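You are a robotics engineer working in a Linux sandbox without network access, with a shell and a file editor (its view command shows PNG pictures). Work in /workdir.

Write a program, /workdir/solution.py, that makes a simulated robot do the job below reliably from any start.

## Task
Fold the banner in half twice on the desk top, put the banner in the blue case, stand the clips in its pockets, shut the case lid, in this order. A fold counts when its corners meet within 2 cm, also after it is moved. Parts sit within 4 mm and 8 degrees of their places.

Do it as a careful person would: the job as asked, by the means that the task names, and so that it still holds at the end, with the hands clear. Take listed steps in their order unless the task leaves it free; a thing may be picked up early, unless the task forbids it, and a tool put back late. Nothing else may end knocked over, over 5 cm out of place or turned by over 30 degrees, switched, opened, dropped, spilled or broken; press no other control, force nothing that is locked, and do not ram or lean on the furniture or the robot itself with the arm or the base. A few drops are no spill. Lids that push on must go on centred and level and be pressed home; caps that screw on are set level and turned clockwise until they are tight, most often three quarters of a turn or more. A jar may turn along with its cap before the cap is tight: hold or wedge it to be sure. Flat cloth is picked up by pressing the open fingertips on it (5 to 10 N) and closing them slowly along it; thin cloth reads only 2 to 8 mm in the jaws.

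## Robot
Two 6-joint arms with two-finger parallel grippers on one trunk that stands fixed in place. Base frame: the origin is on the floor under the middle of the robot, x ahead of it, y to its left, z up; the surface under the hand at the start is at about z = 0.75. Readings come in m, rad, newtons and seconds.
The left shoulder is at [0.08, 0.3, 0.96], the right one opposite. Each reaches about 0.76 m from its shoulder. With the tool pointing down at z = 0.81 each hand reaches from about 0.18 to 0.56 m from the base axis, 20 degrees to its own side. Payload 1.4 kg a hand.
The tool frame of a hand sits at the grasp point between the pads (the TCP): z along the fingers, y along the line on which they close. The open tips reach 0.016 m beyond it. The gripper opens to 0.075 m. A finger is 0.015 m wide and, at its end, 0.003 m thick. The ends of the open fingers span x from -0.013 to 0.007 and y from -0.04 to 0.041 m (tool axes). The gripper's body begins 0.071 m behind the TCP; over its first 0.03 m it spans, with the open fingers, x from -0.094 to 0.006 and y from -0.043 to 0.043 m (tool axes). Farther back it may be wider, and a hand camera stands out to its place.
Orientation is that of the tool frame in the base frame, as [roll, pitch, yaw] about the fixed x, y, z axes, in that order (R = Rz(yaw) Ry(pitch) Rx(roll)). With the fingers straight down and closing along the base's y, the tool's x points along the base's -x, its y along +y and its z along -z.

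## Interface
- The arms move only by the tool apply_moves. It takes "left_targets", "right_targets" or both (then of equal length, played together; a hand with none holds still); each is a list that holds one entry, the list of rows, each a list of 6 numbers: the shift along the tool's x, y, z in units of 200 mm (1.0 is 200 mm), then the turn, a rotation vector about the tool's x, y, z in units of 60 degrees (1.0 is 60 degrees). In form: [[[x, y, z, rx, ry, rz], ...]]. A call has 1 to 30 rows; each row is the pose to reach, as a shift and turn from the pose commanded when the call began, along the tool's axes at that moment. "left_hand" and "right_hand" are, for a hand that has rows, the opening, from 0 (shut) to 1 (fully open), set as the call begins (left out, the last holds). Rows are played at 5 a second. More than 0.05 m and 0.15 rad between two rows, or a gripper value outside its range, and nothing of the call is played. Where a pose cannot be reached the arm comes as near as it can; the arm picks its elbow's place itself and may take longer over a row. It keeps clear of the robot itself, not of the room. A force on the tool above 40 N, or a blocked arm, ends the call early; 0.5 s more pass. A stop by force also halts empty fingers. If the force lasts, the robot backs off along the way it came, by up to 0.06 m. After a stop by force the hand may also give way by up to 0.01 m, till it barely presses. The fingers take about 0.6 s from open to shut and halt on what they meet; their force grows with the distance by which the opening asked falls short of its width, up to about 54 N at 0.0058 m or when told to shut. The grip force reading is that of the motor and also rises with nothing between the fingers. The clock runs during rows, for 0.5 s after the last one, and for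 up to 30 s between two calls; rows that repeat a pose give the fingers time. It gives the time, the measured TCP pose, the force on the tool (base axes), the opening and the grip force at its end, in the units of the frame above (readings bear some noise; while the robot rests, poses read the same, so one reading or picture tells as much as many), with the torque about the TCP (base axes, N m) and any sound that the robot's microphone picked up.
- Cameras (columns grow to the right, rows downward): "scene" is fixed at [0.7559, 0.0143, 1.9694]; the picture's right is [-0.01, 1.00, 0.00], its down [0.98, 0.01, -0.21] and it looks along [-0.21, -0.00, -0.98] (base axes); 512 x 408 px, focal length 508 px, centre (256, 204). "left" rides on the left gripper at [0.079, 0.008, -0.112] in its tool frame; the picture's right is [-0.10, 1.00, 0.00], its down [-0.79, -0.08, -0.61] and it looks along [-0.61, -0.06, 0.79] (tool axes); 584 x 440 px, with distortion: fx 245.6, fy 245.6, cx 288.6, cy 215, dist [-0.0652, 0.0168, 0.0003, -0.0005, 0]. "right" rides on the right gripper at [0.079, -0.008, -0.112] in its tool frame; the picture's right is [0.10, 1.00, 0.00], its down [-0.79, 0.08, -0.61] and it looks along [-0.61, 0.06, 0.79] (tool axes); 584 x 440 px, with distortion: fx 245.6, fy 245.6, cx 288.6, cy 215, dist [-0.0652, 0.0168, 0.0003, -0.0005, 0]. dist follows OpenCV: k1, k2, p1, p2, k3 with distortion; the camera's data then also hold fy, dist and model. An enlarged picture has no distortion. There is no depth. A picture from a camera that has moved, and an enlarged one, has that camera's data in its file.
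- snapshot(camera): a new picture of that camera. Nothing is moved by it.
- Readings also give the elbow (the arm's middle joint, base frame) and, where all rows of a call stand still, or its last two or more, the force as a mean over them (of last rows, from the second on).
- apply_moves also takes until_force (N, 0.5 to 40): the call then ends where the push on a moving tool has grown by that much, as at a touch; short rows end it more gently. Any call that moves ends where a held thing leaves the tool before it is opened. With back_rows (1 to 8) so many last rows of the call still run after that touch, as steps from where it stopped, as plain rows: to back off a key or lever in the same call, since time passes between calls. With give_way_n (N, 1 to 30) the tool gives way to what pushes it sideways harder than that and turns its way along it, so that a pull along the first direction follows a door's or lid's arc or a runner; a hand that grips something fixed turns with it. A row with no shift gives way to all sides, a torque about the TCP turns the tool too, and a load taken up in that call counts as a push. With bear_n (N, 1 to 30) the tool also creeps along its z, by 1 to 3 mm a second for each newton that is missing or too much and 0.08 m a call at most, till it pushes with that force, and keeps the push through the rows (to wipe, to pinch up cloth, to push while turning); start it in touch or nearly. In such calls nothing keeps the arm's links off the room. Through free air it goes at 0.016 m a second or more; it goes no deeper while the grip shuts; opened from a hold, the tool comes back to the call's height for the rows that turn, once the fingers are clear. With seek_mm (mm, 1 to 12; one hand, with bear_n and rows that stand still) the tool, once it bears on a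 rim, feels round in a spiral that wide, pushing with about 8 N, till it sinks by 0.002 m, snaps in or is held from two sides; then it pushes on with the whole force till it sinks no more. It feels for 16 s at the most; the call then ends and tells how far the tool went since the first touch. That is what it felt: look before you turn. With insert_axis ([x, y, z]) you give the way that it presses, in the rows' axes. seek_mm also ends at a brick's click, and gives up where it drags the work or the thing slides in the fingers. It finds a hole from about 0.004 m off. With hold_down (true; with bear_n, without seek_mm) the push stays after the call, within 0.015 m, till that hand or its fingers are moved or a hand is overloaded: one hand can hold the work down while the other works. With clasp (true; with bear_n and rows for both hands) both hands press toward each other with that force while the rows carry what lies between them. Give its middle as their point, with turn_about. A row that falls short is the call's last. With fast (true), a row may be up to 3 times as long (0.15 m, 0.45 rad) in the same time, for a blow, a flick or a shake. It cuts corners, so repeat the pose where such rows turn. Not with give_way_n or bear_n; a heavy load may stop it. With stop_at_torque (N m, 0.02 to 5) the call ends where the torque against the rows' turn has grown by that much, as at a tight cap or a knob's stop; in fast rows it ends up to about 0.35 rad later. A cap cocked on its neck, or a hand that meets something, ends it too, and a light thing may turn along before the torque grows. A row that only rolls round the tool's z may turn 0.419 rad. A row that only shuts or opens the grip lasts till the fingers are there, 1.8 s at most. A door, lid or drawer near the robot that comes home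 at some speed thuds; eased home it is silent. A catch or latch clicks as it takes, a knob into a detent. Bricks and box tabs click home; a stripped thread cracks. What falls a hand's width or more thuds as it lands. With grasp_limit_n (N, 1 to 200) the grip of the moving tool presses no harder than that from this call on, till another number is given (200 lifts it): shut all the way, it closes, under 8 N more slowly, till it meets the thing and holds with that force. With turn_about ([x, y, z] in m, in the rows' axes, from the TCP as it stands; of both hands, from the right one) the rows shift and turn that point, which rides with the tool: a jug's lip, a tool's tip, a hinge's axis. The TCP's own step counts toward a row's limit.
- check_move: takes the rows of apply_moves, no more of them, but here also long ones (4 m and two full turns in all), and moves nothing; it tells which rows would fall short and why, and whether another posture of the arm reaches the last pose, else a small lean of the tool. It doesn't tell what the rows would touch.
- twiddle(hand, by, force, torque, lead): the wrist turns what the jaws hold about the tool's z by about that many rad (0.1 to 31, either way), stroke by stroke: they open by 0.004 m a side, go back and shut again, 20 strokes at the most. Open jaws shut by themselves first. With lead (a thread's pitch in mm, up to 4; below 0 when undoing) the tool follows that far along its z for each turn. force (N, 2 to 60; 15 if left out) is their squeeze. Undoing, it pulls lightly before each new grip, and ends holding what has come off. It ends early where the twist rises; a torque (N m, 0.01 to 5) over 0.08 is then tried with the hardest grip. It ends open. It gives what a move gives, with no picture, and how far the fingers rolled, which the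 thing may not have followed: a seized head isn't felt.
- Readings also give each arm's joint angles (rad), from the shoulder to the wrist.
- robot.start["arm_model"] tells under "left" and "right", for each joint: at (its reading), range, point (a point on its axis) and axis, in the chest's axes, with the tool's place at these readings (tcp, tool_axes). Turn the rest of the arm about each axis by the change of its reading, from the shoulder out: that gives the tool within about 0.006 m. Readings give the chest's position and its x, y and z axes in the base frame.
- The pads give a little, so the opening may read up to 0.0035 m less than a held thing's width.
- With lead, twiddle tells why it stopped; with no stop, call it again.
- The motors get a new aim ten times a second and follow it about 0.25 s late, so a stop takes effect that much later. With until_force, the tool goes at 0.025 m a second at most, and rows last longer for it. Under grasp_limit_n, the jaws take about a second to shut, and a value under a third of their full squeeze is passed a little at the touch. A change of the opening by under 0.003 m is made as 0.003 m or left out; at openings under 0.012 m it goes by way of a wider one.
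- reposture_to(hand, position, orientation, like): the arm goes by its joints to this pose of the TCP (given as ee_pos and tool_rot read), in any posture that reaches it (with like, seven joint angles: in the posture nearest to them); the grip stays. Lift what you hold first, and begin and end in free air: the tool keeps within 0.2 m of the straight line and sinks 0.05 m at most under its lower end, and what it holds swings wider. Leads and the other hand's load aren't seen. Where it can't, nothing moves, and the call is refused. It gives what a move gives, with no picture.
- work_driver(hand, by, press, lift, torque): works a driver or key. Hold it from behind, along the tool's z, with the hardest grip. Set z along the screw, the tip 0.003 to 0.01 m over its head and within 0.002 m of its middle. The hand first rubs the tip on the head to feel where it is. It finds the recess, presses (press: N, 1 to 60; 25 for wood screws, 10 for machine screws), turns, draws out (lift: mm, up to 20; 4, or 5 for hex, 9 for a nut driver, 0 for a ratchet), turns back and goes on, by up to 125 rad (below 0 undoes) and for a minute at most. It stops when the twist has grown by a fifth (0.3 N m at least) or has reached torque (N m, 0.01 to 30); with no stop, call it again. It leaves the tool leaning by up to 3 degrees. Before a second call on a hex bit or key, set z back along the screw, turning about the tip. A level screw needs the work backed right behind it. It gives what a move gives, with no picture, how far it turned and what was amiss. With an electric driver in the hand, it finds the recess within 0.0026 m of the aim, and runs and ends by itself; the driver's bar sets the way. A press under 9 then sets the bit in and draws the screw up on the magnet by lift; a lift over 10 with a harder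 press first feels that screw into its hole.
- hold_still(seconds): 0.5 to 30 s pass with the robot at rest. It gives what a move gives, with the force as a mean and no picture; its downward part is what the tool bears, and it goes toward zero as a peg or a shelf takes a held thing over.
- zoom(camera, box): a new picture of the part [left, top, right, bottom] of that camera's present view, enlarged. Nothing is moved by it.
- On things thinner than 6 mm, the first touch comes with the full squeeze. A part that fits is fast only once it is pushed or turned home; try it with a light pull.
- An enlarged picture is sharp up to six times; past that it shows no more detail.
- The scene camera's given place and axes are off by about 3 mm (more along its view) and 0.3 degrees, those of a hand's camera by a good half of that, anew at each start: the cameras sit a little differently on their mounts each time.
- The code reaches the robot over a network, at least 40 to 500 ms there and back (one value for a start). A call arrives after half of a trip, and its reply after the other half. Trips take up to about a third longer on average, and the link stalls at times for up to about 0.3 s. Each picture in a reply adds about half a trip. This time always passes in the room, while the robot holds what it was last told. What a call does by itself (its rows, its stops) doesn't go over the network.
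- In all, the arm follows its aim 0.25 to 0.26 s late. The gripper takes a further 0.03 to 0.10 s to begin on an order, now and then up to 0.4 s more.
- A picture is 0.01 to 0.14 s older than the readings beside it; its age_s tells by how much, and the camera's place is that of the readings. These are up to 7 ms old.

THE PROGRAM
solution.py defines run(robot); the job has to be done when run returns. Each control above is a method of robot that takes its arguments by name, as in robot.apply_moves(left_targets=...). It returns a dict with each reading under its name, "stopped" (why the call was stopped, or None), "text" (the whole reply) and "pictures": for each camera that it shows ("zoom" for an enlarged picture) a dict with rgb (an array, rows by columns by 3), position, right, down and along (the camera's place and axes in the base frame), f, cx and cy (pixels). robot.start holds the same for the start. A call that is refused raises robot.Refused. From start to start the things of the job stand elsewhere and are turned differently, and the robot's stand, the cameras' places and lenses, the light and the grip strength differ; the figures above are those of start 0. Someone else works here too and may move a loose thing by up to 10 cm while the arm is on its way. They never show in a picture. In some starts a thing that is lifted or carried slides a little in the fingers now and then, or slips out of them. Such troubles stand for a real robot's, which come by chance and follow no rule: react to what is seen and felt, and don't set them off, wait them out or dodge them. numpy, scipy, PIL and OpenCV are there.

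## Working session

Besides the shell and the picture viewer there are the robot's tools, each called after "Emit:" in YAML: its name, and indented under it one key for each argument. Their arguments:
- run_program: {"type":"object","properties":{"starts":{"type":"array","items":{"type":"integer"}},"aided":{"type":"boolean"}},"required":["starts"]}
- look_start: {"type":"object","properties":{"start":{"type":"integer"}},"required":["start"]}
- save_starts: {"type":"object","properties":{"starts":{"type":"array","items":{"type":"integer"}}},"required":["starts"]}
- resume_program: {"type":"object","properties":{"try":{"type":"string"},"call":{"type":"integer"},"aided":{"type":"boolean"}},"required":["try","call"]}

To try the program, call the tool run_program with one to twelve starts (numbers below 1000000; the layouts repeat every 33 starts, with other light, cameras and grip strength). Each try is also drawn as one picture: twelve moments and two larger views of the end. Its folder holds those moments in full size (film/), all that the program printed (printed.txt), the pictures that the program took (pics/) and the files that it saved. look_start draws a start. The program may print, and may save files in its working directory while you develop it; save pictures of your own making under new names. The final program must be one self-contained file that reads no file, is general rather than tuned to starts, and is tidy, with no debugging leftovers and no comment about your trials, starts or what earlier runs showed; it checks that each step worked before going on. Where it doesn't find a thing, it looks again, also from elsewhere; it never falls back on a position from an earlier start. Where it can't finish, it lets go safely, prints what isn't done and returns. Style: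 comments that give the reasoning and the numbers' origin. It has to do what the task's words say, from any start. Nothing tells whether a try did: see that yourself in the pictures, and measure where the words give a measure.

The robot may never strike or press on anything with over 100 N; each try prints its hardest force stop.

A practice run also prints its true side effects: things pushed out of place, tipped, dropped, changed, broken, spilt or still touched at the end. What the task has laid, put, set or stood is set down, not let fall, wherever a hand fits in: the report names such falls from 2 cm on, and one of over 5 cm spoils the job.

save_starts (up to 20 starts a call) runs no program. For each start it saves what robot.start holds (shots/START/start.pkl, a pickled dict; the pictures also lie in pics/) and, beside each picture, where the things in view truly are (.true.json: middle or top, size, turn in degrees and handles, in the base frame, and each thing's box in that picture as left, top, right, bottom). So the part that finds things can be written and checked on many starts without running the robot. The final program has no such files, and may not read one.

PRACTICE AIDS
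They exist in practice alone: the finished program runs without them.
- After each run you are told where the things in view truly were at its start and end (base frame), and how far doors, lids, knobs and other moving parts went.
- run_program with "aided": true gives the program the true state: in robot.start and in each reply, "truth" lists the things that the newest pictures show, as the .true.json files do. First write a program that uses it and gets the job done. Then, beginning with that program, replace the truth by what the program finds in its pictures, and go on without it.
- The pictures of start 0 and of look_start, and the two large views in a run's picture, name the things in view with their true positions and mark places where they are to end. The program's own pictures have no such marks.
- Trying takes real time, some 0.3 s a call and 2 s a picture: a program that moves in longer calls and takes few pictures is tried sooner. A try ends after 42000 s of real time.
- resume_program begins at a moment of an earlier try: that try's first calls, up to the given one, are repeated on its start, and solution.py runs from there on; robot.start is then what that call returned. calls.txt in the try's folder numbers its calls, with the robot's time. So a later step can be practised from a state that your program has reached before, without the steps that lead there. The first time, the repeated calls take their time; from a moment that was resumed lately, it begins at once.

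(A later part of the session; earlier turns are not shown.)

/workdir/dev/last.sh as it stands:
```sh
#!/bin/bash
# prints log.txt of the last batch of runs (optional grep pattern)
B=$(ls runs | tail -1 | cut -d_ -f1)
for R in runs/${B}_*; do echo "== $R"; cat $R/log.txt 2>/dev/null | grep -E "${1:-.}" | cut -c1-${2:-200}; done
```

```bash
cd /workdir; cat src/50_cloth.py src/55_spread.py
```

```text
# ---------------------------------------------------------------------------------------------
# Handling cloth
# ---------------------------------------------------------------------------------------------

PINCH_DEPTH = 0.02  # the arm gives about 0.4 N for each millimetre, so this presses with some 8 N
LAYER = 0.002  # what each layer adds to a stack's height
HANG_BACK = 0.065  # the banner hangs this far before the place to which its lower edge is drawn
# Kinds of pinch: the angle from a tip's inward direction at which the fingers best close, the widest such angle, and what
# a radian off the best costs. Closing along an edge leaves a corner least creased.
ROUGH = (0.0, 1.4, 1.0)
SPIKE = (np.pi / 2, 1.6, 1.5)
EDGEWISE = (np.pi / 4, 1.0, 3.3)
SCOOP = (0.0, 0.1, 0.0)
# Openings: a small pinch takes no other layer of a heap along, a larger one more surely raises a loop from flat cloth.
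ON_HEAP, ON_TIP, ON_FLAT, ON_PACKET = 0.04, 0.048, 0.055, 0.07


class Pinch:
    """A way for a hand to pinch the cloth at a tip of its outline.

    One fingertip stands on the cloth, the other on the desk just outside it. The hand follows inward as they close,
    so the first stays where it is and the second pushes all layers up between them.
    Closing across a tip, the hand stays where it is.
    """

    def __init__(self, hand, tip, yaw, tilt, opening, stack):
        self.hand, self.tip, self.yaw, self.tilt, self.opening, self.stack = hand, tip, yaw, tilt, opening, stack
        closing = across(heading(yaw))
        self.closing = closing if closing @ tip.inward >= 0 else -closing
        straight = self.closing @ tip.inward
        self.scoop = min(1.0, np.sqrt(2) * straight)
        # The fingers' middle keeps 16 mm inside an edge along which they close, the outer one 7 mm outside the one it pushes.
        aside = min(0.016 / np.sin(tip.angle / 2), 0.024) * (tip.inward - straight * self.closing)
        self.inset = self.scoop * (opening / 2 - 0.007) * self.closing + aside
        self.sweep = self.scoop * opening / 2 * self.closing
        self.cost, self.slip = 0.0, np.zeros(2)

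    @property
    def anchor(self):
        """The place on the cloth that the fingertips hold."""
        return self.tip.place + self.inset + self.sweep + self.slip

    def keep_behind(self, edge):
        """Move in so that no finger goes over the desk's edge, where it would catch. Returns by how much."""
        short = max(0.0, edge + 0.015 + abs(self.closing[0]) * self.opening / 2 - self.tip.place[0] - self.inset[0])
        self.inset = self.inset + [short, 0]
        return short

    def pose(self, rise, shift=(0, 0), shut=0.0):
        """The pose with the fingertips this far above the desk, once the fingers have shut by that share."""
        # The inner fingertip stands higher by the stack, so that the outer one stays on the desk under all layers.
        lean = self.scoop * self.stack / max(self.opening * (1 - shut), 0.02)
        axes = turn(np.append(-across(self.closing), 0) * lean) @ tool(self.yaw, self.tilt)
        return at(self.tip.place + self.inset + shift + shut * self.sweep, rise) - TIP * axes[:, 2], axes


class Lane:
    """A strip of the desk along which the banner is drawn out; its trailing edge comes to rest at the origin."""

    def __init__(self, origin, slant, cost=0.0):
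        self.origin, self.slant, self.cost = np.array(origin), slant, cost
        self.ahead, self.left = heading(slant), across(heading(slant))

    @classmethod
    def behind(cls, tips):
        """The lane that starts at an end of the banner, given as its left and right tip."""
        return cls((tips[0].place + tips[1].place) / 2, bearing(tips[0].place - tips[1].place) - np.pi / 2)

    def point(self, ahead, left=0.0):
        return self.origin + ahead * self.ahead + left * self.left

    def local(self, way):
        return np.array([way @ self.ahead, way @ self.left])

    def corner(self, ahead, left):
        """The corner there of a rectangle that lies in the lane from its origin on."""
        return Tip.square(self.point(ahead, left), (-1 if ahead else 1) * self.ahead - np.sign(left) * self.left)


class Grasp:
    """Both hands holding the banner: their axes in a lane along x, how far left of its middle each is, the cloth's drop.

    For the banner to hang level, a hand that holds it nearer to its end has to be higher by its lift.
    """

    def __init__(self, axes, lefts, drop, lifts=None):
        self.axes, self.lefts, self.drop, self.lifts = axes, lefts, drop, lifts or dict.fromkeys(HANDS, 0.0)

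    @classmethod
    def of(cls, pinches, length):
        """The grasp that keeps these pinches as they are to the cloth, which is this long behind their tips."""
        end = Lane.behind([p.tip for p in pinches])
        holds = {p.hand: end.local(p.anchor - end.origin) for p in pinches}
        inset = np.mean([ahead for ahead, _ in holds.values()])
        return cls({p.hand: tool(p.yaw - end.slant, p.tilt) for p in pinches},
                   {hand: left - 0.001 * SIDE[hand] for hand, (_, left) in holds.items()},
                   length - inset, {hand: inset - ahead for hand, (ahead, _) in holds.items()})

    @property
    def span(self):
        return self.lefts["left"] - self.lefts["right"]

    def turned(self, slant):
        return {hand: yawed(slant) @ axes for hand, axes in self.axes.items()}

    def poses(self, lane, ahead, height):
        hanging = np.clip(height / 0.1 - 0.5, 0, 1)
        return both_at({hand: at(lane.point(ahead, left), height + hanging * self.lifts[hand]) for hand, left in self.lefts.items()},
                       self.turned(lane.slant))

    def grazing(self):
        """Ahead and height from the hang on: the lower edge grazes the desk, so it trails instead of tucking under."""
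        return [(-HANG_BACK, self.drop + 0.03), (-0.015, self.drop - 0.02), (0.125, self.drop - 0.1)]


class ClothPlanner(Crew):
    """Chooses pinches and lanes that the arms can manage. Costs count roughly in radians of awkwardness."""

    def pinch_choices(self, hand, tip, opening, kind=None, layers=1):
        """The pinches that the arm can make at a tip, best first. A narrow tip is simply taken between the fingers."""
        best, widest, price = kind or (ROUGH if tip.angle > np.radians(50) else SPIKE)
        out, choices = outward(hand, tip.place), []
        askews = [askew for askew in np.arange(-7, 9) * np.pi / 16 if abs(askew) < widest]
        for askew, side in product(askews, (-1, 1)):
            yaw, off = out + wrap(bearing(tip.inward) + askew + side * np.pi / 2 - out), abs(askew) - best
            for tilt in (0, 0.15, 0.3, 0.45, 0.6, 0.75, -0.2, -0.4) if abs(yaw - out) < JOINT_HIGH[5] else ():
                pinch = Pinch(hand, tip, yaw, tilt, opening, layers * LAYER)
                pinch.cost = price * abs(off) + 0.2 * abs(yaw - out) + 2 * abs(tilt) + 40 * pinch.keep_behind(self.edge)
                if self.can_make(pinch):
                    choices.append(pinch)
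        return sorted(choices, key=lambda pinch: pinch.cost)

    def can_make(self, pinch):
        hand, down = pinch.hand, pinch.pose(0)
        return (all(joint_room(hand, *pose) > 0.08 for pose in (pinch.pose(-0.015, shut=1), pinch.pose(0.04), down))
                and off_trunk(hand, pinch.pose(-PINCH_DEPTH)) > TRUNK_ROOM - 0.005 and self.case.clearance(hand, down) > 0.01
                and off_desk(hand, down) > 0.008
                and min(self.case.clearance(hand, pose, walls=False) for pose in (down, pinch.pose(0.1))) > 0.03)

    def pairs(self, tips, *how):
        """The two hands' pinches at these tips that leave room between the arms, best first, one for each pair of yaws."""
        choices, yaws = [self.pinch_choices(hand, tip, *how) for hand, tip in zip(HANDS, tips)], set()
        for pair in sorted(product(*choices), key=pinching_cost)[:1500]:
            if (pair[0].yaw, pair[1].yaw) not in yaws and all(
                    between_arms({p.hand: p.pose(rise, shut=shut) for p in pair}) > ARM_ROOM for rise, shut in ((0, 1), (0.05, 0))):
                yaws.add((pair[0].yaw, pair[1].yaw))
                yield pair

    def best_pair(self, ends, *how):
        """The best pinches at any of these pairs of tips, or None."""
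        return min((pair for tips in ends for pair in islice(self.pairs(tips, *how), 1)), key=pinching_cost, default=None)

    def lanes(self, widths, depth, slants):
        """Lanes between the case and the row of clips for a cloth with this near and far width and this depth."""
        beside, lanes = self.case.place[1] + CASE_HALF, []
        for slant in slants:
            spots = np.array([Lane([0, 0], slant).point(ahead, side * width / 2) for ahead, width in zip((0, depth), widths) for side in (1, -1)])
            for apart in np.arange(0.04, max(0.59 - np.ptp(spots[:, 1]), 0.05), 0.03):
                # Nearer to the robot than 0.3 m, the hands' cameras would meet its beam.
                origin = [max(self.edge + 0.06, 0.3), beside + apart] - spots.min(0)
                lanes.append(Lane(origin, slant, 12 * max(0.0, 0.1 - apart) + 0.2 * abs(slant)))
        return sorted(lanes, key=lambda lane: lane.cost)

    def strain(self, grasp, lane, ahead, height):
        """What a station costs: much where room is lacking, and a little where the hands have to leave the grasp's axes."""
        poses = grasp.poses(lane, ahead, height)
        lacks, bent = [ARM_ROOM - between_arms(poses)], 0.0
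        for hand, axes in grasp.turned(lane.slant).items():
            pose = poses[hand]
            lacks += [TRUNK_ROOM - off_trunk(hand, pose), 0.012 - off_desk(hand, pose), 0.1 * (0.05 - joint_room(hand, *pose)),
                      0.03 - self.case.clearance(hand, pose, walls=False), 0.015 - self.case.clearance(hand, pose)]
            bent += norm(turn_between(pose[1], axes))
        return 200 * np.maximum(lacks, 0).sum() + bent * (1.5 if height < 0.03 else 0.2)

    def best_lane(self, grasp, lanes, stations, onward, least=np.inf):
        """The cheapest lane, or None if none costs under least, and its cost; onward tells that of the next step there."""
        best = None
        for lane in lanes:
            cost = lane.cost
            for station in stations:
                cost += self.strain(grasp, lane, *station) if cost < least else 0
            cost += onward(lane) if cost < least else 0
            if cost < least:
                best, least = lane, cost
        return best, least


def pinching_cost(pinches):
    return sum(pinch.cost for pinch in pinches) if pinches else 10.0


class ClothHands(ClothPlanner):
    """The moves that spreading, folding and stowing have in common."""

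    def holds(self, hand, least=0.0004):
        """Shut on nothing the jaws read up to 1 mm, mostly 0; a layer adds about 0.8 mm."""
        return least < self.arms.gap(hand) < 0.025

    def look(self):
        self.park()
        views = map(self.eyes.banner, chain([None], self.other_views()))
        view = next((view for view in views if view.found), None)
        if view is None:
            raise Trouble("the banner is not to be seen on the desk")
        dbg_view(view, self)
        return view

    def pinch(self, pinches, flat=False):
        """Make these pinches; one that comes up empty is made once more, larger. Returns whether all hold.

        On flat cloth the hand's own camera finds the corner anew.
        """
        arms, open_hands = self.arms, list(pinches)
        if self.travel({p.hand: p.pose(0.04) for p in pinches}, {p.hand: p.opening for p in pinches}, 0.12, wait=1):
            return False
        for _ in range(2):
            for p in open_hands if flat else ():
                corner = self.eyes.banner_near(p.hand, p.tip.place, p.stack).corner(p.tip, 0.025)
                dbg_corner(p.tip, corner, p.hand)
                p.tip = corner or p.tip
            if self._press_and_close(open_hands):
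                return False
            open_hands = [p for p in open_hands if not self.holds(p.hand, 0.0011)]
            if not open_hands:
                return True
            for p in open_hands:
                vars(p).update(vars(Pinch(p.hand, p.tip, p.yaw, p.tilt, min(p.opening + 0.015, FULL_GAP), p.stack)))
                p.inset = p.inset + (0 if flat else 0.012) * p.tip.inward
                p.keep_behind(self.edge)
            arms.grip({p.hand: p.opening for p in open_hands})
            arms.follow({p.hand: [p.pose(0.04)] for p in open_hands}, 0.1, wait=1)
        return False

    def _press_and_close(self, pinches):
        """Returns why it was stopped, if it was."""
        arms = self.arms
        stopped = arms.follow({p.hand: [p.pose(0.012)] for p in pinches}, 0.1, wait=1)
        # Going on the same way, the joints keep the same lag, so what is off here can be taken out on the way down.
        shifts = {p.hand: (p.pose(0.012)[0] - arms.pose(p.hand)[0])[:2] for p in pinches}
        stopped = stopped or arms.follow({p.hand: [p.pose(-PINCH_DEPTH, shifts[p.hand])] for p in pinches}, 0.07)
        if stopped:
            return stopped
        for p in pinches:
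            p.slip = (arms.pose(p.hand)[0] - p.pose(0)[0])[:2]
        dbg_pinch(self, pinches, 'press')
        for share in (1 / 3, 2 / 3, 1):
            stopped = stopped or arms.play({p.hand: [p.pose(-PINCH_DEPTH, shifts[p.hand], share)] for p in pinches},
                                           {p.hand: p.opening * (1 - share) for p in pinches}, grasp_limit_n=30)
            # Cloth that shifts between closing fingers is reported as lost; whether it is shows in the end.
            stopped = None if "left the tool" in (stopped or "") else stopped
        dbg_pinch(self, pinches, 'shut')
        arms.follow({p.hand: [p.pose(0.025, shut=1)] for p in pinches}, 0.12, {p.hand: 0 for p in pinches}, wait=1,
                    despite=("left the tool", "arm was blocked"))
        dbg_pinch(self, pinches, 'up')
        return stopped

    def release(self, ways, opening=0.06):
        """Open the fingers, each hand going its way meanwhile so that the pinched loop can unroll there, and lift them."""
        arms, starts = self.arms, dict(self.arms.aim)
        for share in (0.5, 1):
            # Where the closing line slopes, the hand rises by what the lower finger would sink.
            shifts = {hand: share * opening / 2 * np.append(way, abs(starts[hand][1][2, 1])) for hand, way in ways.items()}
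            arms.play({hand: [within_reach(hand, (starts[hand][0] + shift, starts[hand][1]))] for hand, shift in shifts.items()},
                      dict.fromkeys(ways, share * opening), despite=("left the tool", "arm was blocked"))
        arms.follow({hand: [raised(arms.aim[hand], 0.05)] for hand in ways}, 0.1)

    def let_go(self):
        """Set down what the hands hold, in the middle of the free desk if it hangs from them, and draw them back."""
        arms = self.arms
        holding = [hand for hand in HANDS if self.holds(hand)]
        if any(fingertips(arms.pose(hand))[2] > DESK_Z + 0.045 for hand in holding):
            self.park([hand for hand in HANDS if hand not in holding])
            lane = Lane([max(self.edge + 0.1, 0.32), self.case.place[1] + 0.38], 0.0)
            height = max(arms.aim[hand][0][2] for hand in holding) - DESK_Z
            grasp = Grasp(dict.fromkeys(HANDS, POINTING_DOWN), {hand: 0.11 * SIDE[hand] for hand in HANDS}, height)
            path = [grasp.poses(lane, 0.12 * (1 - share), share * height + 0.015) for share in (0.8, 0.4, 0)]
            arms.follow({hand: [poses[hand] for poses in path] for hand in holding}, 0.2)
        shut = [hand for hand in HANDS if arms.gap(hand) < 0.025 and stride(arms.aim[hand], PARKED[hand]) > 0.01]
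        if shut:
            arms.grip(dict.fromkeys(shut, 0.04))
        self.park()

    def carry(self, stations, speed=0.2, **options):
        """Both hands through a list of pairs of poses. Returns whether both still hold."""
        stopped = self.arms.follow({hand: [station[hand] for station in stations] for hand in HANDS}, speed, **options)
        return not stopped and all(map(self.holds, HANDS))

    def span(self):
        return norm(fingertips(self.arms.pose("left")) - fingertips(self.arms.pose("right")))

    def hang(self, grasp, lane):
        """Lift what both hands hold off the desk, turning the pair to face along the lane. Returns whether they hold."""
        starts = [fingertips(self.arms.aim[hand]) for hand in HANDS]
        middle, slant = (starts[0] + starts[1]) / 2, wrap(bearing(starts[0] - starts[1]) - np.pi / 2)
        goal = at(lane.point(-HANG_BACK, np.mean(list(grasp.lefts.values()))), grasp.drop + 0.06)
        spans = [norm((starts[0] - starts[1])[:2]), grasp.span]
        before = {hand: yawed(-slant) @ self.arms.aim[hand][1] for hand in HANDS}
        stations = []
        for share in np.linspace(0, 1, 7)[1:]:
            # The pair turns before it is high, where the forearms would be in each other's way.
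            turned = min(1.0, 1.5 * share)
            way = Lane((middle + (goal - middle) * share)[:2], slant + (lane.slant - slant) * turned)
            axes = {hand: turn(turn_between(before[hand], grasp.axes[hand]) * turned) @ before[hand] for hand in HANDS}
            lefts = {hand: SIDE[hand] * np.interp(share, [0, 1], spans) / 2 for hand in HANDS}
            stations.append(Grasp(axes, lefts, 0, grasp.lifts).poses(way, 0, middle[2] - DESK_Z + (goal[2] - middle[2]) * share**0.8))
        return self.carry(stations, 0.25)

    def shake(self, swings):
        """A few jerks make layers that cling to each other fall open."""
        rows = {hand: [within_reach(hand, (self.arms.aim[hand][0] + swing * share, self.arms.aim[hand][1]))
                       for share in (1, 1, 0, 0, 1, 1, 0, 0, 1, 0)] for hand, swing in swings.items()}
        return not self.arms.play(rows, wait=6) and all(map(self.holds, swings))

    def shake_out(self, lane):
        return self.shake({hand: np.append(0.05 * lane.ahead - 0.005 * SIDE[hand] * lane.left, -0.03) for hand in HANDS})
# ---------------------------------------------------------------------------------------------
# Spreading the banner out
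# ---------------------------------------------------------------------------------------------

DIAGONAL = np.hypot(LONG, SHORT)
GRIP_INSET = 0.03  # a roughly pinched corner is held about this far in
DROPS = {SHORT: LONG - GRIP_INSET, LONG: SHORT - GRIP_INSET, DIAGONAL: LONG * SHORT / DIAGONAL}
SLANTS = np.arange(-0.9, 0.61, 0.15)
APEX_ASIDE = (LONG**2 - SHORT**2) / (2 * DIAGONAL)  # of the free corners from the diagonal's middle


def length_held(span):
    """Which of the banner's lengths lies between hands that have it taut this far apart."""
    return min(DROPS, key=lambda length: abs(length - 2 * GRIP_INSET - span))


def trailing_corner(lane, span):
    """Where the corner comes to rest that is a short side from the right hand's, when the banner is laid by a longer length."""
    return lane.corner(0, -APEX_ASIDE if length_held(span) == DIAGONAL else -LONG / 2)


class Spreader(ClothHands):
    """Opens the heap out: by a corner, then by the diagonal, then by a short side.

    Each time the banner is hung and laid down again, the part that hung lowest trails behind, smooth and easy to take.
    """

    def take_any(self, view):
        """Pinch the tip that is most like a corner. Returns the hand that holds it, or None."""
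        def unlikeness(tip):
            return tip.angle - 5 * norm(tip.place - view.middle)

        tips = sorted(view.tips, key=unlikeness)[:4] + [view.tip_toward([-1, side]) for side in (-1, 0, 1)]
        choices = [choice for tip, hand in product(tips, HANDS) for choice in self.pinch_choices(hand, tip, ON_HEAP)[:1]]
        # A tip that has been tried in vain gives way to another.
        pinch = min(choices, default=None, key=lambda choice: unlikeness(choice.tip) + 0.3 * choice.cost + 0.3 * (choice.hand == "right")
                    + sum(norm(choice.tip.place - place) < 0.03 for place in self.tried))
        if pinch is None:
            raise Trouble("the banner is out of reach")
        self.tried.append(pinch.tip.place)
        return pinch.hand if self.pinch([pinch]) else None

    def take_trailing(self, hand, expected, height):
        """Look from above for the tip that trails about there, and pinch it while the other hand keeps its hold."""
        arms, other = self.arms, self.arms.aim[OTHER[hand]]
        above = at(np.maximum(expected.place, [0.31, -1]), height)
        hovers = [upright(hand, above, outward(hand, above) + twist) for twist in (0, 0.4, -0.4, 0.8, -0.8)]
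        hover = max(hovers, key=lambda pose: round(min(between_arms({hand: pose, OTHER[hand]: other}), 2 * ARM_ROOM), 2))
        if self.travel({hand: hover}, {hand: FULL_GAP}, 0.12, wait=2):
            return False
        view = self.eyes.banner_near(hand, expected.place, LAYER, 0.22)
        dbg_view(view, self)
        tip = view.found and view.tip_toward(-expected.inward)
        if not (tip and view.seen[tip.index]):
            view = self.eyes.banner()
            dbg_view(view, self)
            tip = view.found and view.tip_toward(-expected.inward)
        if not tip:
            return False
        log('trailing', hand[0], 'exp', mm(expected.place), 'off', mm(tip.place - expected.place), 'from holder', mm(norm(tip.place - other[0][:2])))
        choices = [choice for choice in self.pinch_choices(hand, tip, ON_TIP)[:40] if all(
            between_arms({hand: choice.pose(rise), OTHER[hand]: other}) > ARM_ROOM for rise in (0, 0.1))]
        return bool(choices) and self.pinch(choices[:1])

    def take_tail(self, holder):
        """Hung by any point, the banner's lowest point is a corner: lay that down sideways for the other hand to take."""
        arms, way = self.arms, np.array([0.0, SIDE[holder]])
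        # Clear of the case, and where one hand can hold it high and the other reach it.
        beside = self.case.place[1]
        y = max(beside + 0.19, -0.13) if holder == "left" else np.clip(beside + 0.4, 0.03, 0.22)
        place = np.array([max(self.edge + 0.12, 0.36), y])

        def station(point, height, lean=0.0):
            # Leaning the way it goes, the hand leaves room over the tail.
            axes = turn(np.append(across(way), 0) * lean) @ tool(outward(holder, point))
            return fingertips_at(holder, at(point, height), axes)

        midway = (fingertips(arms.aim[holder])[:2] + place + 0.1 * way) / 2
        if arms.go(holder, station(midway, 0.3), station(place, 0.52), speed=0.3, wait=2):
            return False
        if not self.shake({holder: np.append(0.05 * way, -0.06)}):
            return False
        dbg_hung(self, 'single', holder)
        path = [station(place + along * way, height, lean) for along, height, lean in ((0.1, 0.42, 0), (0.26, 0.28, 0.3), (0.38, 0.2, 0.6))]
        if arms.go(holder, *path, speed=0.3) or not self.holds(holder):
            return False
        return self.take_trailing(OTHER[holder], Tip.square(place + 0.04 * way, way), 0.2)

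    def take_diagonal(self, view):
        """Each hand in turn takes the lowest corner, till the two hold opposite ones. Returns the grasp, or None."""
        holder = self.take_any(view)
        for least in (0.41, 0.41, 0.39, 0.0):
            grasp = holder and self.take_tail(holder) and self.stretch(DIAGONAL)
            if not grasp or grasp.span > least:
                return grasp
            self.arms.grip({holder: 0.05})
            self.park([holder])
            holder = OTHER[holder]

    def stretch(self, least):
        """Lift the banner with both hands and draw it taut; least is the shortest length that they should hold.

        Returns the grasp, or None.
        """
        arms = self.arms
        slant = bearing(arms.aim["left"][0] - arms.aim["right"][0]) - np.pi / 2
        # Hands that point nearly along their arms take least room; a twisted grip does no harm at this stage.
        axes = {hand: tool(np.clip(wrap(yaw_of(arms.aim[hand][1]) - slant) + 0.4 * SIDE[hand], -0.7, 0.7) - 0.4 * SIDE[hand])
                for hand in HANDS}

        def grasp(span, held):
            return Grasp(axes, {hand: SIDE[hand] * span / 2 for hand in HANDS}, DROPS[held])

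        span = max(least - 0.17, 0.17)
        lane = Lane([max(self.edge + 0.07, 0.3), max(self.case.place[1] + 0.37, 0.0)], 0.0)
        if not self.hang(grasp(span, least), lane):
            return None
        # The arms are soft: where the hands no longer follow, the cloth is taut.
        lags = []
        while span < DIAGONAL and span - self.span() < 0.022:
            span += 0.025
            if not self.carry([grasp(span, least).poses(lane, -HANG_BACK, DROPS[least] + 0.06)], 0.1):
                return None
            lags.append(span - self.span())
        span = self.span() - 0.008
        log('taut', mm(span), 'lags', mm(lags)); dbg_hung(self, 'taut')
        taut = grasp(span, length_held(span))
        return taut if self.carry([taut.poses(lane, -HANG_BACK, taut.drop + 0.07)]) else None

    def lay(self, grasp):
        """Shake the banner and lay it down away from the robot. Returns the lane, or None."""
        def onward(lane):
            if held == SHORT:
                return pinching_cost(self.best_pair([[lane.corner(0, side * SHORT / 2) for side in (1, -1)]], ON_FLAT, EDGEWISE))
            return pinching_cost(self.pinch_choices("left", trailing_corner(lane, grasp.span), ON_TIP)[:1])

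        held, far = length_held(grasp.span), min(grasp.drop, 0.26)
        stations = grasp.grazing() + [(far, max(grasp.drop - far - 0.01, 0.02)), (far, 0.012)]
        lanes = self.lanes((2 * APEX_ASIDE if held == DIAGONAL else held, held), far, SLANTS)
        lane, cost = self.best_lane(grasp, lanes, [stations[-1], stations[0]], onward)
        log('lane', mm(lane.origin), round(lane.slant, 2), 'cost', round(cost, 1))
        if not (self.carry([grasp.poses(lane, -HANG_BACK, grasp.drop + 0.07)]) and self.shake_out(lane)):
            return None
        dbg_hung(self, 'shaken')
        return lane if self.carry([grasp.poses(lane, *station) for station in stations], 0.17) else None

    def lay_by_short_side(self, grasp):
        """The right hand keeps its corner and the left takes the one next to it. Returns the lane, or None."""
        for _ in range(3):
            lane = grasp and self.lay(grasp)
            if not lane:
                break
            if length_held(grasp.span) == SHORT:
                self.release(dict.fromkeys(HANDS, 0.6 * lane.ahead), 0.05)
                return lane
            self.release({"left": 0.6 * lane.ahead}, 0.05)
            corner = Tip.square(trailing_corner(lane, grasp.span).place, unit(lane.ahead + 0.5 * lane.left))
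            grasp = self.take_trailing("left", corner, 0.17) and self.stretch(SHORT)
        return None

    @staticmethod
    def clean_edge(view, lane):
        """The trailing edge's two corners if they are square, a short side apart and joined by a straight outline, or None."""
        edge = Lane.behind([view.tip_toward(side * lane.left - lane.ahead) for side in (1, -1)])
        corners = [view.corner(edge.corner(0, side * SHORT / 2), 0.03) for side in (1, -1)]
        if None in corners:
            return None
        bends = np.abs((view.stretch(corners[0].index, corners[1].index) - corners[0].place) @ edge.ahead).max()
        off = norm(corners[0].place - corners[1].place) - SHORT
        log('edge', mm(corners[0].place), mm(corners[1].place), 'off', mm(off), 'bends', mm(bends), 'missing', mm([c.missing for c in corners]))
        return corners if -0.025 < off < 0.012 and bends < 0.015 and max(corner.missing for corner in corners) < 0.009 else None

    def spread(self, rounds, make_room):
        """Returns the two near corners once a short side lies smooth there, or None."""
        lane, repeats, self.tried = None, 0, []
        for done in range(rounds + 1):
            if lane is None:
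                make_room()
            view, pair = self.look(), None
            corners = lane and self.clean_edge(view, lane)
            if corners or done == rounds:
                return corners
            if lane and repeats < 2:
                near = [view.tip_toward(0.5 * side * lane.left - lane.ahead) for side in (1, -1)]
                pair = self.best_pair([near], ON_TIP) if 0.22 < norm(near[0].place - near[1].place) < 0.43 else None
            repeats = repeats + 1 if pair else 0
            log('ROUND', 'edge' if pair else 'diagonal')
            lane = self.lay_by_short_side((self.pinch(pair) and self.stretch(SHORT)) if pair else self.take_diagonal(view)) or None
            self.let_go()
```

```bash
cd /workdir; dev/last.sh 'ROUND|taut|edge|FOLD|STOW|STOP|checkpoint|trailing|single|Trace|Error|plan' 170 | head -230
```

```text
== runs/025_start0
[27.7|72] checkpoint cal 18
[84.5|265] ROUND diagonal
[120.6|590]    single ['[3,10,39,34]']
[126.8|641] trailing r exp [383,-88] off [-13,113] from holder 237
[144.1|810] taut 324 lags [23]
[144.1|815]    taut ['[3,15,40,33]', '[33,31,22,2]']
[157.6|965]    single ['[37,44,20,2]']
[164.1|1029] trailing l exp [383,42] off [-56,-133] from holder 223
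[182.0|1215] taut 334 lags [21,38]
[182.0|1220]    taut ['[2,15,41,34]', '[34,38,22,2]']
[195.4|1357]    single ['[2,15,42,35]']
[201.7|1430] trailing r exp [383,-88] off [29,56] from holder 294
[221.1|1650] taut 381 lags [5,6,21,41]
[221.1|1654]    taut ['[2,15,39,37]', '[39,37,1,4]']
[234.6|1828]    single ['[40,39,1,5]']
[241.0|1932] trailing l exp [383,42] off [10,-20] from holder 330
[248.7|2091] STOP row 1 (left hand): the held thing left the tool
[262.4|2265] taut 390 lags [3,5,15,32]
[262.4|2270]    taut ['[11,10,40,41]', '[40,39,1,4]']
[283.5|2513] trailing l exp [323,153] off [140,-159] from holder 60
[289.3|2555] ROUND diagonal
[324.7|2802]    single ['[2,19,44,36]']
[330.9|2850] trailing r exp [383,-88] off [34,-11] from holder 361
[353.2|3024] taut 470 lags [5,1,0,4,6,13,27]
[353.2|3027]    taut ['[2,22,48,36]', '[47,38,2,23]']
[373.4|3204] trailing l exp [323,153] off [60,-54] from holder 212
[380.8|3283] STOP row 1 (left hand): the held thing left the tool
[392.9|3392] taut 210 lags [-4,6,27]
[392.9|3397]    taut ['[38,44,21,1]', '[46,38,3,21]']
[415.3|3596] edge [277,208] [278,-79] off -13 bends 12 missing [3,15]
[415.3|3596] ROUND edge
[424.6|3683] STOP row 1 (left hand): the held thing left the tool
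[438.7|3823] taut 229 lags [-1,-2,13,33]
[438.7|3827]    taut ['[3,24,46,37]', '[25,3,38,43]']
[460.4|4017] edge [295,219] [268,-70] off -10 bends 8 missing [11,1]
[460.4|4018] ROUND edge
[467.0|4067] STOP row 1 (right hand): the held thing left the tool
== runs/025_start1
[21.6|60] checkpoint cal 18
[50.0|152] ROUND diagonal
[69.9|293]    single ['[2,24,47,38]']
[75.2|344] trailing r exp [377,-89] off [157,-12] from holder 393
[92.2|496] taut 490 lags [1,3,2,3,4,6,7]
[92.2|498]    taut ['[2,25,50,38]', '[50,37,1,27]']
[109.2|637] trailing l exp [317,152] off [39,-57] from holder 228
[114.8|689] STOP row 1 (left hand): the held thing left the tool
[125.8|770] taut 231 lags [-1,3,12,31]
[125.8|771]    taut ['[37,38,24,3]', '[45,32,1,25]']
[145.7|932] edge [281,279] [302,-8] off -12 bends 4 missing [0,15]
[145.7|933] ROUND edge
[153.7|981] STOP row 1 (right hand): the held thing left the tool
[164.6|1068] taut 235 lags [0,2,6,27]
[164.6|1069]    taut ['[1,25,45,35]', '[25,2,39,46]']
[184.2|1212] edge [281,230] [229,-48] off -18 bends 19 missing [5,7]
[184.2|1212] ROUND edge
[191.6|1258] STOP row 1 (right hand): the held thing left the tool
[193.6|1275] STOP row 1 (left hand): the held thing left the tool
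[206.5|1425] taut 259 lags [-2,1,3,10,28]
[206.5|1428]    taut ['[35,42,26,3]', '[45,33,4,28]']
[226.0|1617] edge [285,188] [301,-104] off -8 bends 13 missing [5,18]
[226.0|1617] ROUND diagonal
[243.9|1780]    single ['[0,25,45,35]']
[249.1|1861] trailing r exp [377,-89] off [73,15] from holder 341
[255.3|1967] STOP row 1 (right hand): the held thing left the tool
[267.7|2121] taut 472 lags [2,1,2,5,7,13,25]
[267.7|2123]    taut ['[0,26,48,37]', '[48,32,0,26]']
[284.5|2284] trailing l exp [317,152] off [42,-35] from holder 239
[300.0|2434] taut 232 lags [2,5,11,30]
[300.0|2435]    taut ['[36,43,24,3]', '[45,35,1,23]']
[320.0|2587] edge [264,261] [289,-28] off -10 bends 10 missing [6,21]
[320.0|2587] ROUND edge
[326.6|2629] STOP row 1 (left hand): the held thing left the tool
[328.6|2647] STOP row 1 (right hand): the held thing left the tool
[338.9|2731] taut 220 lags [-4,3,22,42]
[338.9|2732]    taut ['[3,24,44,35]', '[24,3,40,45]']
== runs/025_start10
[30.5|80] checkpoint cal 18
[116.9|433] ROUND diagonal
[140.9|595]    single ['[48,39,1,25]']
[147.8|650] trailing r exp [429,-37] off [70,-23] from holder 379
[171.9|852] taut 481 lags [4,3,3,5,5,8,16]
[171.9|857]    taut ['[51,39,1,25]', '[4,27,48,30]']
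[194.4|1054] trailing l exp [369,227] off [23,-41] from holder 248
[217.6|1255] taut 253 lags [-3,0,5,21,34]
[217.6|1261]    taut ['[27,1,36,36]', '[1,26,42,32]']
[241.3|1488] ROUND diagonal
[250.7|1547] STOP row 1 (left hand): the held thing left the tool
[264.8|1673]    single ['[45,35,1,26]']
[271.7|1767] trailing r exp [429,-37] off [19,23] from holder 327
[294.1|2111] taut 445 lags [2,2,1,3,13,27]
[294.1|2117]    taut ['[45,36,1,28]', '[3,18,45,23]']
[317.2|2357] trailing l exp [369,245] off [50,-96] from holder 177
[337.4|2567] taut 175 lags [17,37]
[337.4|2572]    taut ['[18,1,36,43]', '[3,18,42,40]']
[361.2|2765] ROUND diagonal
[386.1|2939]    single ['[5,22,44,35]']
[392.8|2992] trailing l exp [429,93] off [13,-39] from holder 310
[416.6|3188] taut 436 lags [1,3,4,8,21,36]
[416.6|3192]    taut ['[41,37,2,26]', '[6,23,44,32]']
[440.6|3406] trailing l exp [369,256] off [23,-115] from holder 165
[449.8|3518] STOP row 1 (left hand): the held thing left the tool
[463.1|3670] taut 205 lags [3,16,32]
[463.1|3676]    taut ['[22,1,36,33]', '[6,21,39,29]']
== runs/025_start13
[27.6|73] checkpoint cal 18
[63.1|184] ROUND diagonal
[85.8|368]    single ['[5,9,32,26]']
[92.8|431] trailing r exp [372,112] off [-7,176] from holder 171
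[103.8|530] ROUND diagonal
[125.6|685]    single ['[26,17,10,27]']
[132.6|743] trailing r exp [372,112] off [-23,207] from holder 142
[144.2|842] ROUND diagonal
[167.8|1004]    single ['[22,3,33,41]']
[174.8|1053] trailing r exp [372,112] off [-9,18] from holder 329
[196.7|1214] taut 421 lags [1,4,6,14,26]
[196.7|1216]    taut ['[25,3,34,44]', '[34,42,24,2]']
[218.4|1433] trailing l exp [312,353] off [90,-16] from holder 216
[249.9|1835] taut 222 lags [2,2,21,40]
[249.9|1841]    taut ['[41,33,2,25]', '[37,44,24,2]']
[272.5|2112] edge [327,450] [256,171] off -12 bends 7 missing [0,2]
[272.5|2112] checkpoint flat 160
[272.5|2134] plan ([('[327,450]', -13, 0), ('[256,171]', 77, 0.3)], '[424,296]', np.float64(-0.9)) 3.6
[302.4|2232] STOP row 1 (left hand): the held thing left the tool
[304.6|2250] STOP row 1 (left hand): the held thing left the tool
[343.6|2587] FOLD1 true 36 top-bottom l,r ['[5,34,11]', '[-19,0,15]'] [[19,-143,9],[-9,98,2],[-4,132,13],[0,-142,24]]
[343.6|2587] checkpoint fold1 191
[343.6|2593] plan ([('[342,260]', 27, 0), ('[421,83]', 117, 0.45)], '[312,207]', np.float64(0.0)) 2.1
[359.1|2658] STOP row 1 (left hand): the held thing left the tool
[364.3|2715] STOP row 3 (right hand): the held thing left the tool
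[375.9|2831] STOP row 1 (right hand): the held thing left the tool
== runs/025_start16
[23.6|65] checkpoint cal 18
[58.9|174] ROUND diagonal
[68.5|224] STOP row 1 (left hand): the held thing left the tool
[80.6|313]    single ['[4,22,41,30]']
[86.2|362] trailing r exp [378,-90] off [-61,27] from holder 328
[90.9|416] STOP row 1 (right hand): the held thing left the tool
[104.3|525] taut 422 lags [3,2,2,11,25]
[104.3|526]    taut ['[4,24,43,32]', '[44,36,2,20]']
[122.3|664] trailing l exp [318,-48] off [104,117] from holder 333
[143.2|839] taut 345 lags [4,4,4,0,1,3,8,20,42]
[143.2|841]    taut ['[25,1,35,42]', '[43,34,2,19]']
[166.3|1022] ROUND diagonal
[184.1|1112] STOP row 1 (left hand): the held thing left the tool
[197.2|1200]    single ['[1,19,45,36]']
[202.8|1237] trailing r exp [378,-90] off [6,12] from holder 337
[220.8|1439] taut 422 lags [3,1,3,9,25]
[220.8|1441]    taut ['[1,22,44,35]', '[43,36,5,17]']
[238.0|1644] trailing l exp [318,-48] off [69,-97] from holder 161
[252.2|1884] taut 138 lags []
[252.2|1888]    taut ['[38,38,17,2]', '[41,35,4,17]']
[269.1|2147] STOP row 3 (right hand): FORCE 40 N (the readings are from after the stop) ([0.6077, -0.0297, 0.8111], [-3.9, -0.9, 1.5], [0.4, 1.25, 0.0, 0.58, 0.81, 1.53, 
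[273.9|2166] ROUND diagonal
[293.2|2308]    single ['[33,43,26,2]']
[298.8|2359] trailing r exp [378,-90] off [49,64] from holder 289
[319.0|2542] taut 463 lags [4,-1,1,3,9,21,34]
[319.0|2544]    taut ['[34,47,26,2]', '[24,1,37,49]']
[336.6|2685] trailing l exp [318,-48] off [92,-70] from holder 179
[350.1|2790] taut 161 lags [26]
[350.1|2792]    taut ['[31,18,18,33]', '[24,1,23,38]']
[371.1|2946] edge [336,184] [529,-88] off 33 bends 26 missing [2,7]
[371.1|2946] ROUND diagonal
[400.1|3136]    single ['[1,24,44,34]']
[405.6|3180] trailing r exp [378,-90] off [-38,93] from holder 259
[410.4|3228] STOP row 1 (right hand): the held thing left the tool
[422.4|3319] taut 389 lags [2,7,17,33]
[422.4|3321]    taut ['[2,24,41,32]', '[40,35,3,17]']
[434.0|3409]    single ['[42,34,4,19]']
[440.1|3458] trailing l exp [378,-10] off [41,-74] from holder 278
[455.6|3626] taut 337 lags [15,35]
[455.6|3628]    taut ['[18,5,34,38]', '[41,35,3,16]']
[467.2|3738]    single ['[20,4,35,42]']
== runs/025_start2
[28.6|75] checkpoint cal 18
[47.6|148] ROUND diagonal
[56.6|215] STOP row 1 (left hand): the held thing left the tool
[72.3|352]    single ['[2,22,42,30]']
[79.1|420] trailing r exp [360,-41] off [42,134] from holder 219
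[98.0|608] taut 335 lags [19,37]
[98.0|612]    taut ['[2,27,39,35]', '[35,9,10,6]']
[111.9|739]    single ['[36,42,17,5]']
[118.3|794] trailing l exp [360,89] off [21,-86] from holder 264
[136.2|990] taut 314 lags [33]
[136.2|995]    taut ['[7,11,37,35]', '[27,34,13,5]']
[149.7|1134]    single ['[9,11,38,35]']
[156.4|1200] trailing r exp [360,-41] off [-29,98] from holder 252
[175.2|1390] taut 343 lags [10,29]
[175.2|1396]    taut ['[7,11,35,35]', '[30,36,1,1]']
[188.5|1551]    single ['[37,39,2,2]']
[195.0|1634] trailing l exp [360,89] off [27,-52] from holder 298
[215.7|2037] taut 375 lags [5,10,22]
[215.7|2043]    taut ['[9,12,38,38]', '[39,39,0,1]']
[246.1|2350] ROUND diagonal
[269.5|2519]    single ['[25,2,40,47]']
[276.4|2578] trailing r exp [360,-41] off [62,-37] from holder 391
[300.3|2796] taut 481 lags [1,0,2,0,4,8,16]
[300.3|2800]    taut ['[26,2,39,48]', '[36,49,24,1]']
[317.9|2974] STOP row 9 (left hand): the arm was blocked ([0.2864, 0.2158, 0.909], [-2.6, 1.4, -1.3], [0.38, 0.17, 0.0, 1.95, 1.11, 1.59, -0.08], 9, [0.62, -1.57, -1.05, 
[322.2|2985] trailing l exp [300,200] off [68,-107] from holder 169
[353.3|3256] taut 180 lags [11,32]
[353.3|3260]    taut ['[23,31,3,18]', '[29,37,20,2]']
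[372.5|3425] STOP row 8 (left hand): the arm was blocked ([0.1401, 0.4874, 1.007], [0.4, -0.4, -2.8], [-1.07, 0.0, 0.0, 1.74, 1.51, 1.62, -0.25], 8, [1.58, 1.77, -1.06, -
[382.2|3443] ROUND diagonal
[391.3|3497] STOP row 1 (left hand): the held thing left the tool
[405.1|3638]    single ['[27,1,35,46]']
[411.8|3704] trailing r exp [360,-41] off [48,-34] from holder 386
[419.6|3797] STOP row 1 (right hand): the held thing left the tool
[436.8|3961] taut 477 lags [5,3,2,2,5,9,20]
[436.8|3966]    taut ['[26,0,37,47]', '[36,49,24,2]']
[457.4|4175] trailing l exp [300,200] off [88,-74] from holder 183
[465.9|4297] STOP row 1 (left hand): the held thing left the tool
== runs/025_start22
[24.4|66] checkpoint cal 18
[91.5|272] ROUND diagonal
[112.7|436]    single ['[3,25,48,39]']
[118.9|489] trailing r exp [429,14] off [-63,8] from holder 346
[138.2|634] taut 472 lags [0,1,1,1,5,15,25]
[138.2|636]    taut ['[3,24,48,37]', '[47,36,2,26]']
[158.7|813] trailing l exp [369,307] off [17,-38] from holder 251
[165.3|901] STOP row 1 (left hand): the held thing left the tool
[177.5|995] taut 245 lags [-7,-6,0,20,42]
[177.5|998]    taut ['[35,44,26,1]', '[46,37,1,25]']
[197.9|1144] edge [353,331] [351,48] off -18 bends 6 missing [5,5]
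[197.9|1144] checkpoint flat 135
[197.9|1176] plan ([('[353,331]', 0, 0), ('[351,48]', 0, 0)], '[480,226]', np.float64(-0.9)) 2.6
[234.5|1271] STOP row 1 (left hand): the held thing left the tool
[301.7|2246] ROUND diagonal
[322.1|2387]    single ['[45,34,1,26]']
[328.3|2441] trailing r exp [429,14] off [84,31] from holder 329
```

```bash
cd /workdir; dev/last.sh 'ROUND|taut .\[|taut [0-9]|edge|FOLD|STOW|checkpoint|trailing|Trace|Error|plan' 130 | sed -n '/025_start22/,$p' | sed 's/lags.*//' | head -190
```

```text
== runs/025_start22
[24.4|66] checkpoint cal 18
[91.5|272] ROUND diagonal
[118.9|489] trailing r exp [429,14] off [-63,8] from holder 346
[138.2|634] taut 472 
[158.7|813] trailing l exp [369,307] off [17,-38] from holder 251
[177.5|995] taut 245 
[197.9|1144] edge [353,331] [351,48] off -18 bends 6 missing [5,5]
[197.9|1144] checkpoint flat 135
[197.9|1176] plan ([('[353,331]', 0, 0), ('[351,48]', 0, 0)], '[480,226]', np.float64(-0.9)) 2.6
[301.7|2246] ROUND diagonal
[328.3|2441] trailing r exp [429,14] off [84,31] from holder 329
[346.1|2610] taut 411 
[367.0|2820] trailing l exp [369,307] off [90,29] from holder 292
[387.6|3010] taut 285 
[408.9|3176] ROUND edge
[433.8|3388] taut 356 
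[456.4|3602] ROUND diagonal
== runs/025_start24
[22.8|64] checkpoint cal 18
[82.3|249] ROUND diagonal
[107.7|447] trailing r exp [360,67] off [25,-16] from holder 365
[126.1|586] taut 481 
[144.8|724] trailing l exp [300,349] off [44,-25] from holder 258
[162.0|869] taut 256 
[181.2|1007] edge [313,382] [354,117] off -31 bends 18 missing [2,8]
[181.2|1007] ROUND diagonal
[208.2|1208] trailing r exp [360,67] off [0,147] from holder 201
[222.2|1348] taut 285 
[240.0|1541] trailing l exp [360,180] off [-37,-48] from holder 303
[269.3|1884] ROUND diagonal
[296.8|2184] trailing r exp [360,67] off [65,116] from holder 242
[310.9|2324] taut 347 
[328.9|2507] trailing l exp [360,180] off [73,-62] from holder 296
[346.5|2681] taut 375 
[364.7|2830] trailing r exp [360,67] off [6,44] from holder 304
[383.9|2988] taut 445 
[402.0|3142] trailing l exp [300,215] off [60,84] from holder 297
[423.2|3339] taut 298 
[444.6|3536] ROUND diagonal
[469.8|3700] ROUND diagonal
== runs/025_start3
[22.3|64] checkpoint cal 18
[104.0|330] ROUND diagonal
[137.6|594] trailing r exp [376,-90] off [65,-31] from holder 385
[154.9|725] taut 483 
[173.4|905] trailing l exp [316,151] off [119,-82] from holder 164
[186.8|1047] taut 163 
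[210.1|1221] ROUND diagonal
[234.2|1390] trailing r exp [376,-90] off [0,6] from holder 343
[251.8|1574] taut 484 
[285.2|1856] ROUND diagonal
[330.8|2203] ROUND diagonal
[373.8|2389] ROUND diagonal
[407.8|2635] trailing r exp [376,-90] off [-48,3] from holder 349
[427.1|2811] taut 465 
[445.2|2986] trailing l exp [316,151] off [126,-135] from holder 107
== runs/025_start4
[22.4|63] checkpoint cal 18
[72.1|237] ROUND diagonal
[98.2|487] trailing r exp [434,-90] off [44,279] from holder 82
[108.2|580] ROUND diagonal
[132.6|749] trailing r exp [434,-90] off [-89,102] from holder 263
[147.7|888] taut 346 
[165.5|1054] trailing l exp [434,-10] off [-48,-79] from holder 273
[182.7|1198] taut 385 
[199.8|1325] trailing r exp [434,-90] off [26,35] from holder 315
[215.3|1489] taut 398 
[231.7|1657] trailing l exp [374,7] off [91,56] from holder 269
[259.2|2097] taut 263 
[279.6|2308] edge [506,167] [605,-95] off -20 bends 27 missing [0,13]
[279.6|2308] ROUND diagonal
[304.1|2519] trailing r exp [434,-90] off [70,97] from holder 261
[317.6|2642] taut 347 
[335.3|2788] trailing l exp [434,-10] off [-19,-60] from holder 289
[353.1|2931] taut 395 
[369.8|3063] trailing r exp [434,-90] off [10,78] from holder 272
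[387.5|3219] taut 412 
[404.8|3363] trailing l exp [374,7] off [6,-53] from holder 234
[421.5|3508] taut 235 
[441.8|3712] edge [338,123] [350,-156] off -21 bends 13 missing [1,8]
[441.8|3712] checkpoint flat 302
[441.8|3737] plan ([('[338,123]', 2, 0), ('[350,-156]', 2, 0)], '[483,97]', np.float64(-0.9)) 1.6
== runs/025_start5
[27.3|71] checkpoint cal 18
[70.4|208] ROUND diagonal
[100.6|437] trailing r exp [432,-90] off [89,68] from holder 295
[124.0|629] taut 439 
[143.4|798] trailing l exp [372,4] off [72,7] from holder 247
[164.6|979] taut 253 
[186.9|1134] ROUND diagonal
[227.7|1425] trailing r exp [432,-90] off [69,70] from holder 288
[245.8|1598] taut 369 
[265.5|1803] trailing l exp [432,-10] off [11,-54] from holder 295
[284.7|2103] taut 366 
[304.4|2305] trailing r exp [432,-90] off [3,58] from holder 291
[334.6|2571] ROUND diagonal
[364.4|2769] trailing r exp [432,-90] off [32,91] from holder 260
[383.8|2901] taut 386 
[403.7|3044] trailing l exp [432,-10] off [18,-41] from holder 309
[424.1|3226] taut 367 
[443.5|3391] trailing r exp [432,-90] off [64,106] from holder 251
[462.4|3577] taut 337 
== runs/025_start6
[26.5|69] checkpoint cal 18
[67.0|209] ROUND diagonal
[107.2|542] trailing r exp [382,-31] off [39,-48] from holder 399
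[129.3|713] taut 475 
[149.1|901] trailing l exp [322,210] off [66,-35] from holder 227
[168.6|1075] taut 232 
[191.2|1234] ROUND diagonal
[218.9|1474] trailing r exp [382,-31] off [85,25] from holder 335
[252.7|1868] taut 447 
[272.7|2172] trailing l exp [322,210] off [83,-31] from holder 212
[291.4|2352] taut 207 
[312.9|2527] edge [239,286] [237,-5] off -9 bends 20 missing [1,11]
[312.9|2527] ROUND edge
[345.9|2807] taut 239 
[367.7|2977] edge [404,280] [327,0] off -9 bends 20 missing [14,3]
[367.7|2978] ROUND edge
[388.5|3122] taut 206 
[409.6|3276] edge [338,302] [303,18] off -13 bends 9 missing [5,6]
[409.6|3276] checkpoint flat 249
[409.6|3304] plan ([('[338,302]', -8, 0), ('[303,18]', 82, 0)], '[434,183]', np.float64(-0.9)) 1.6
```

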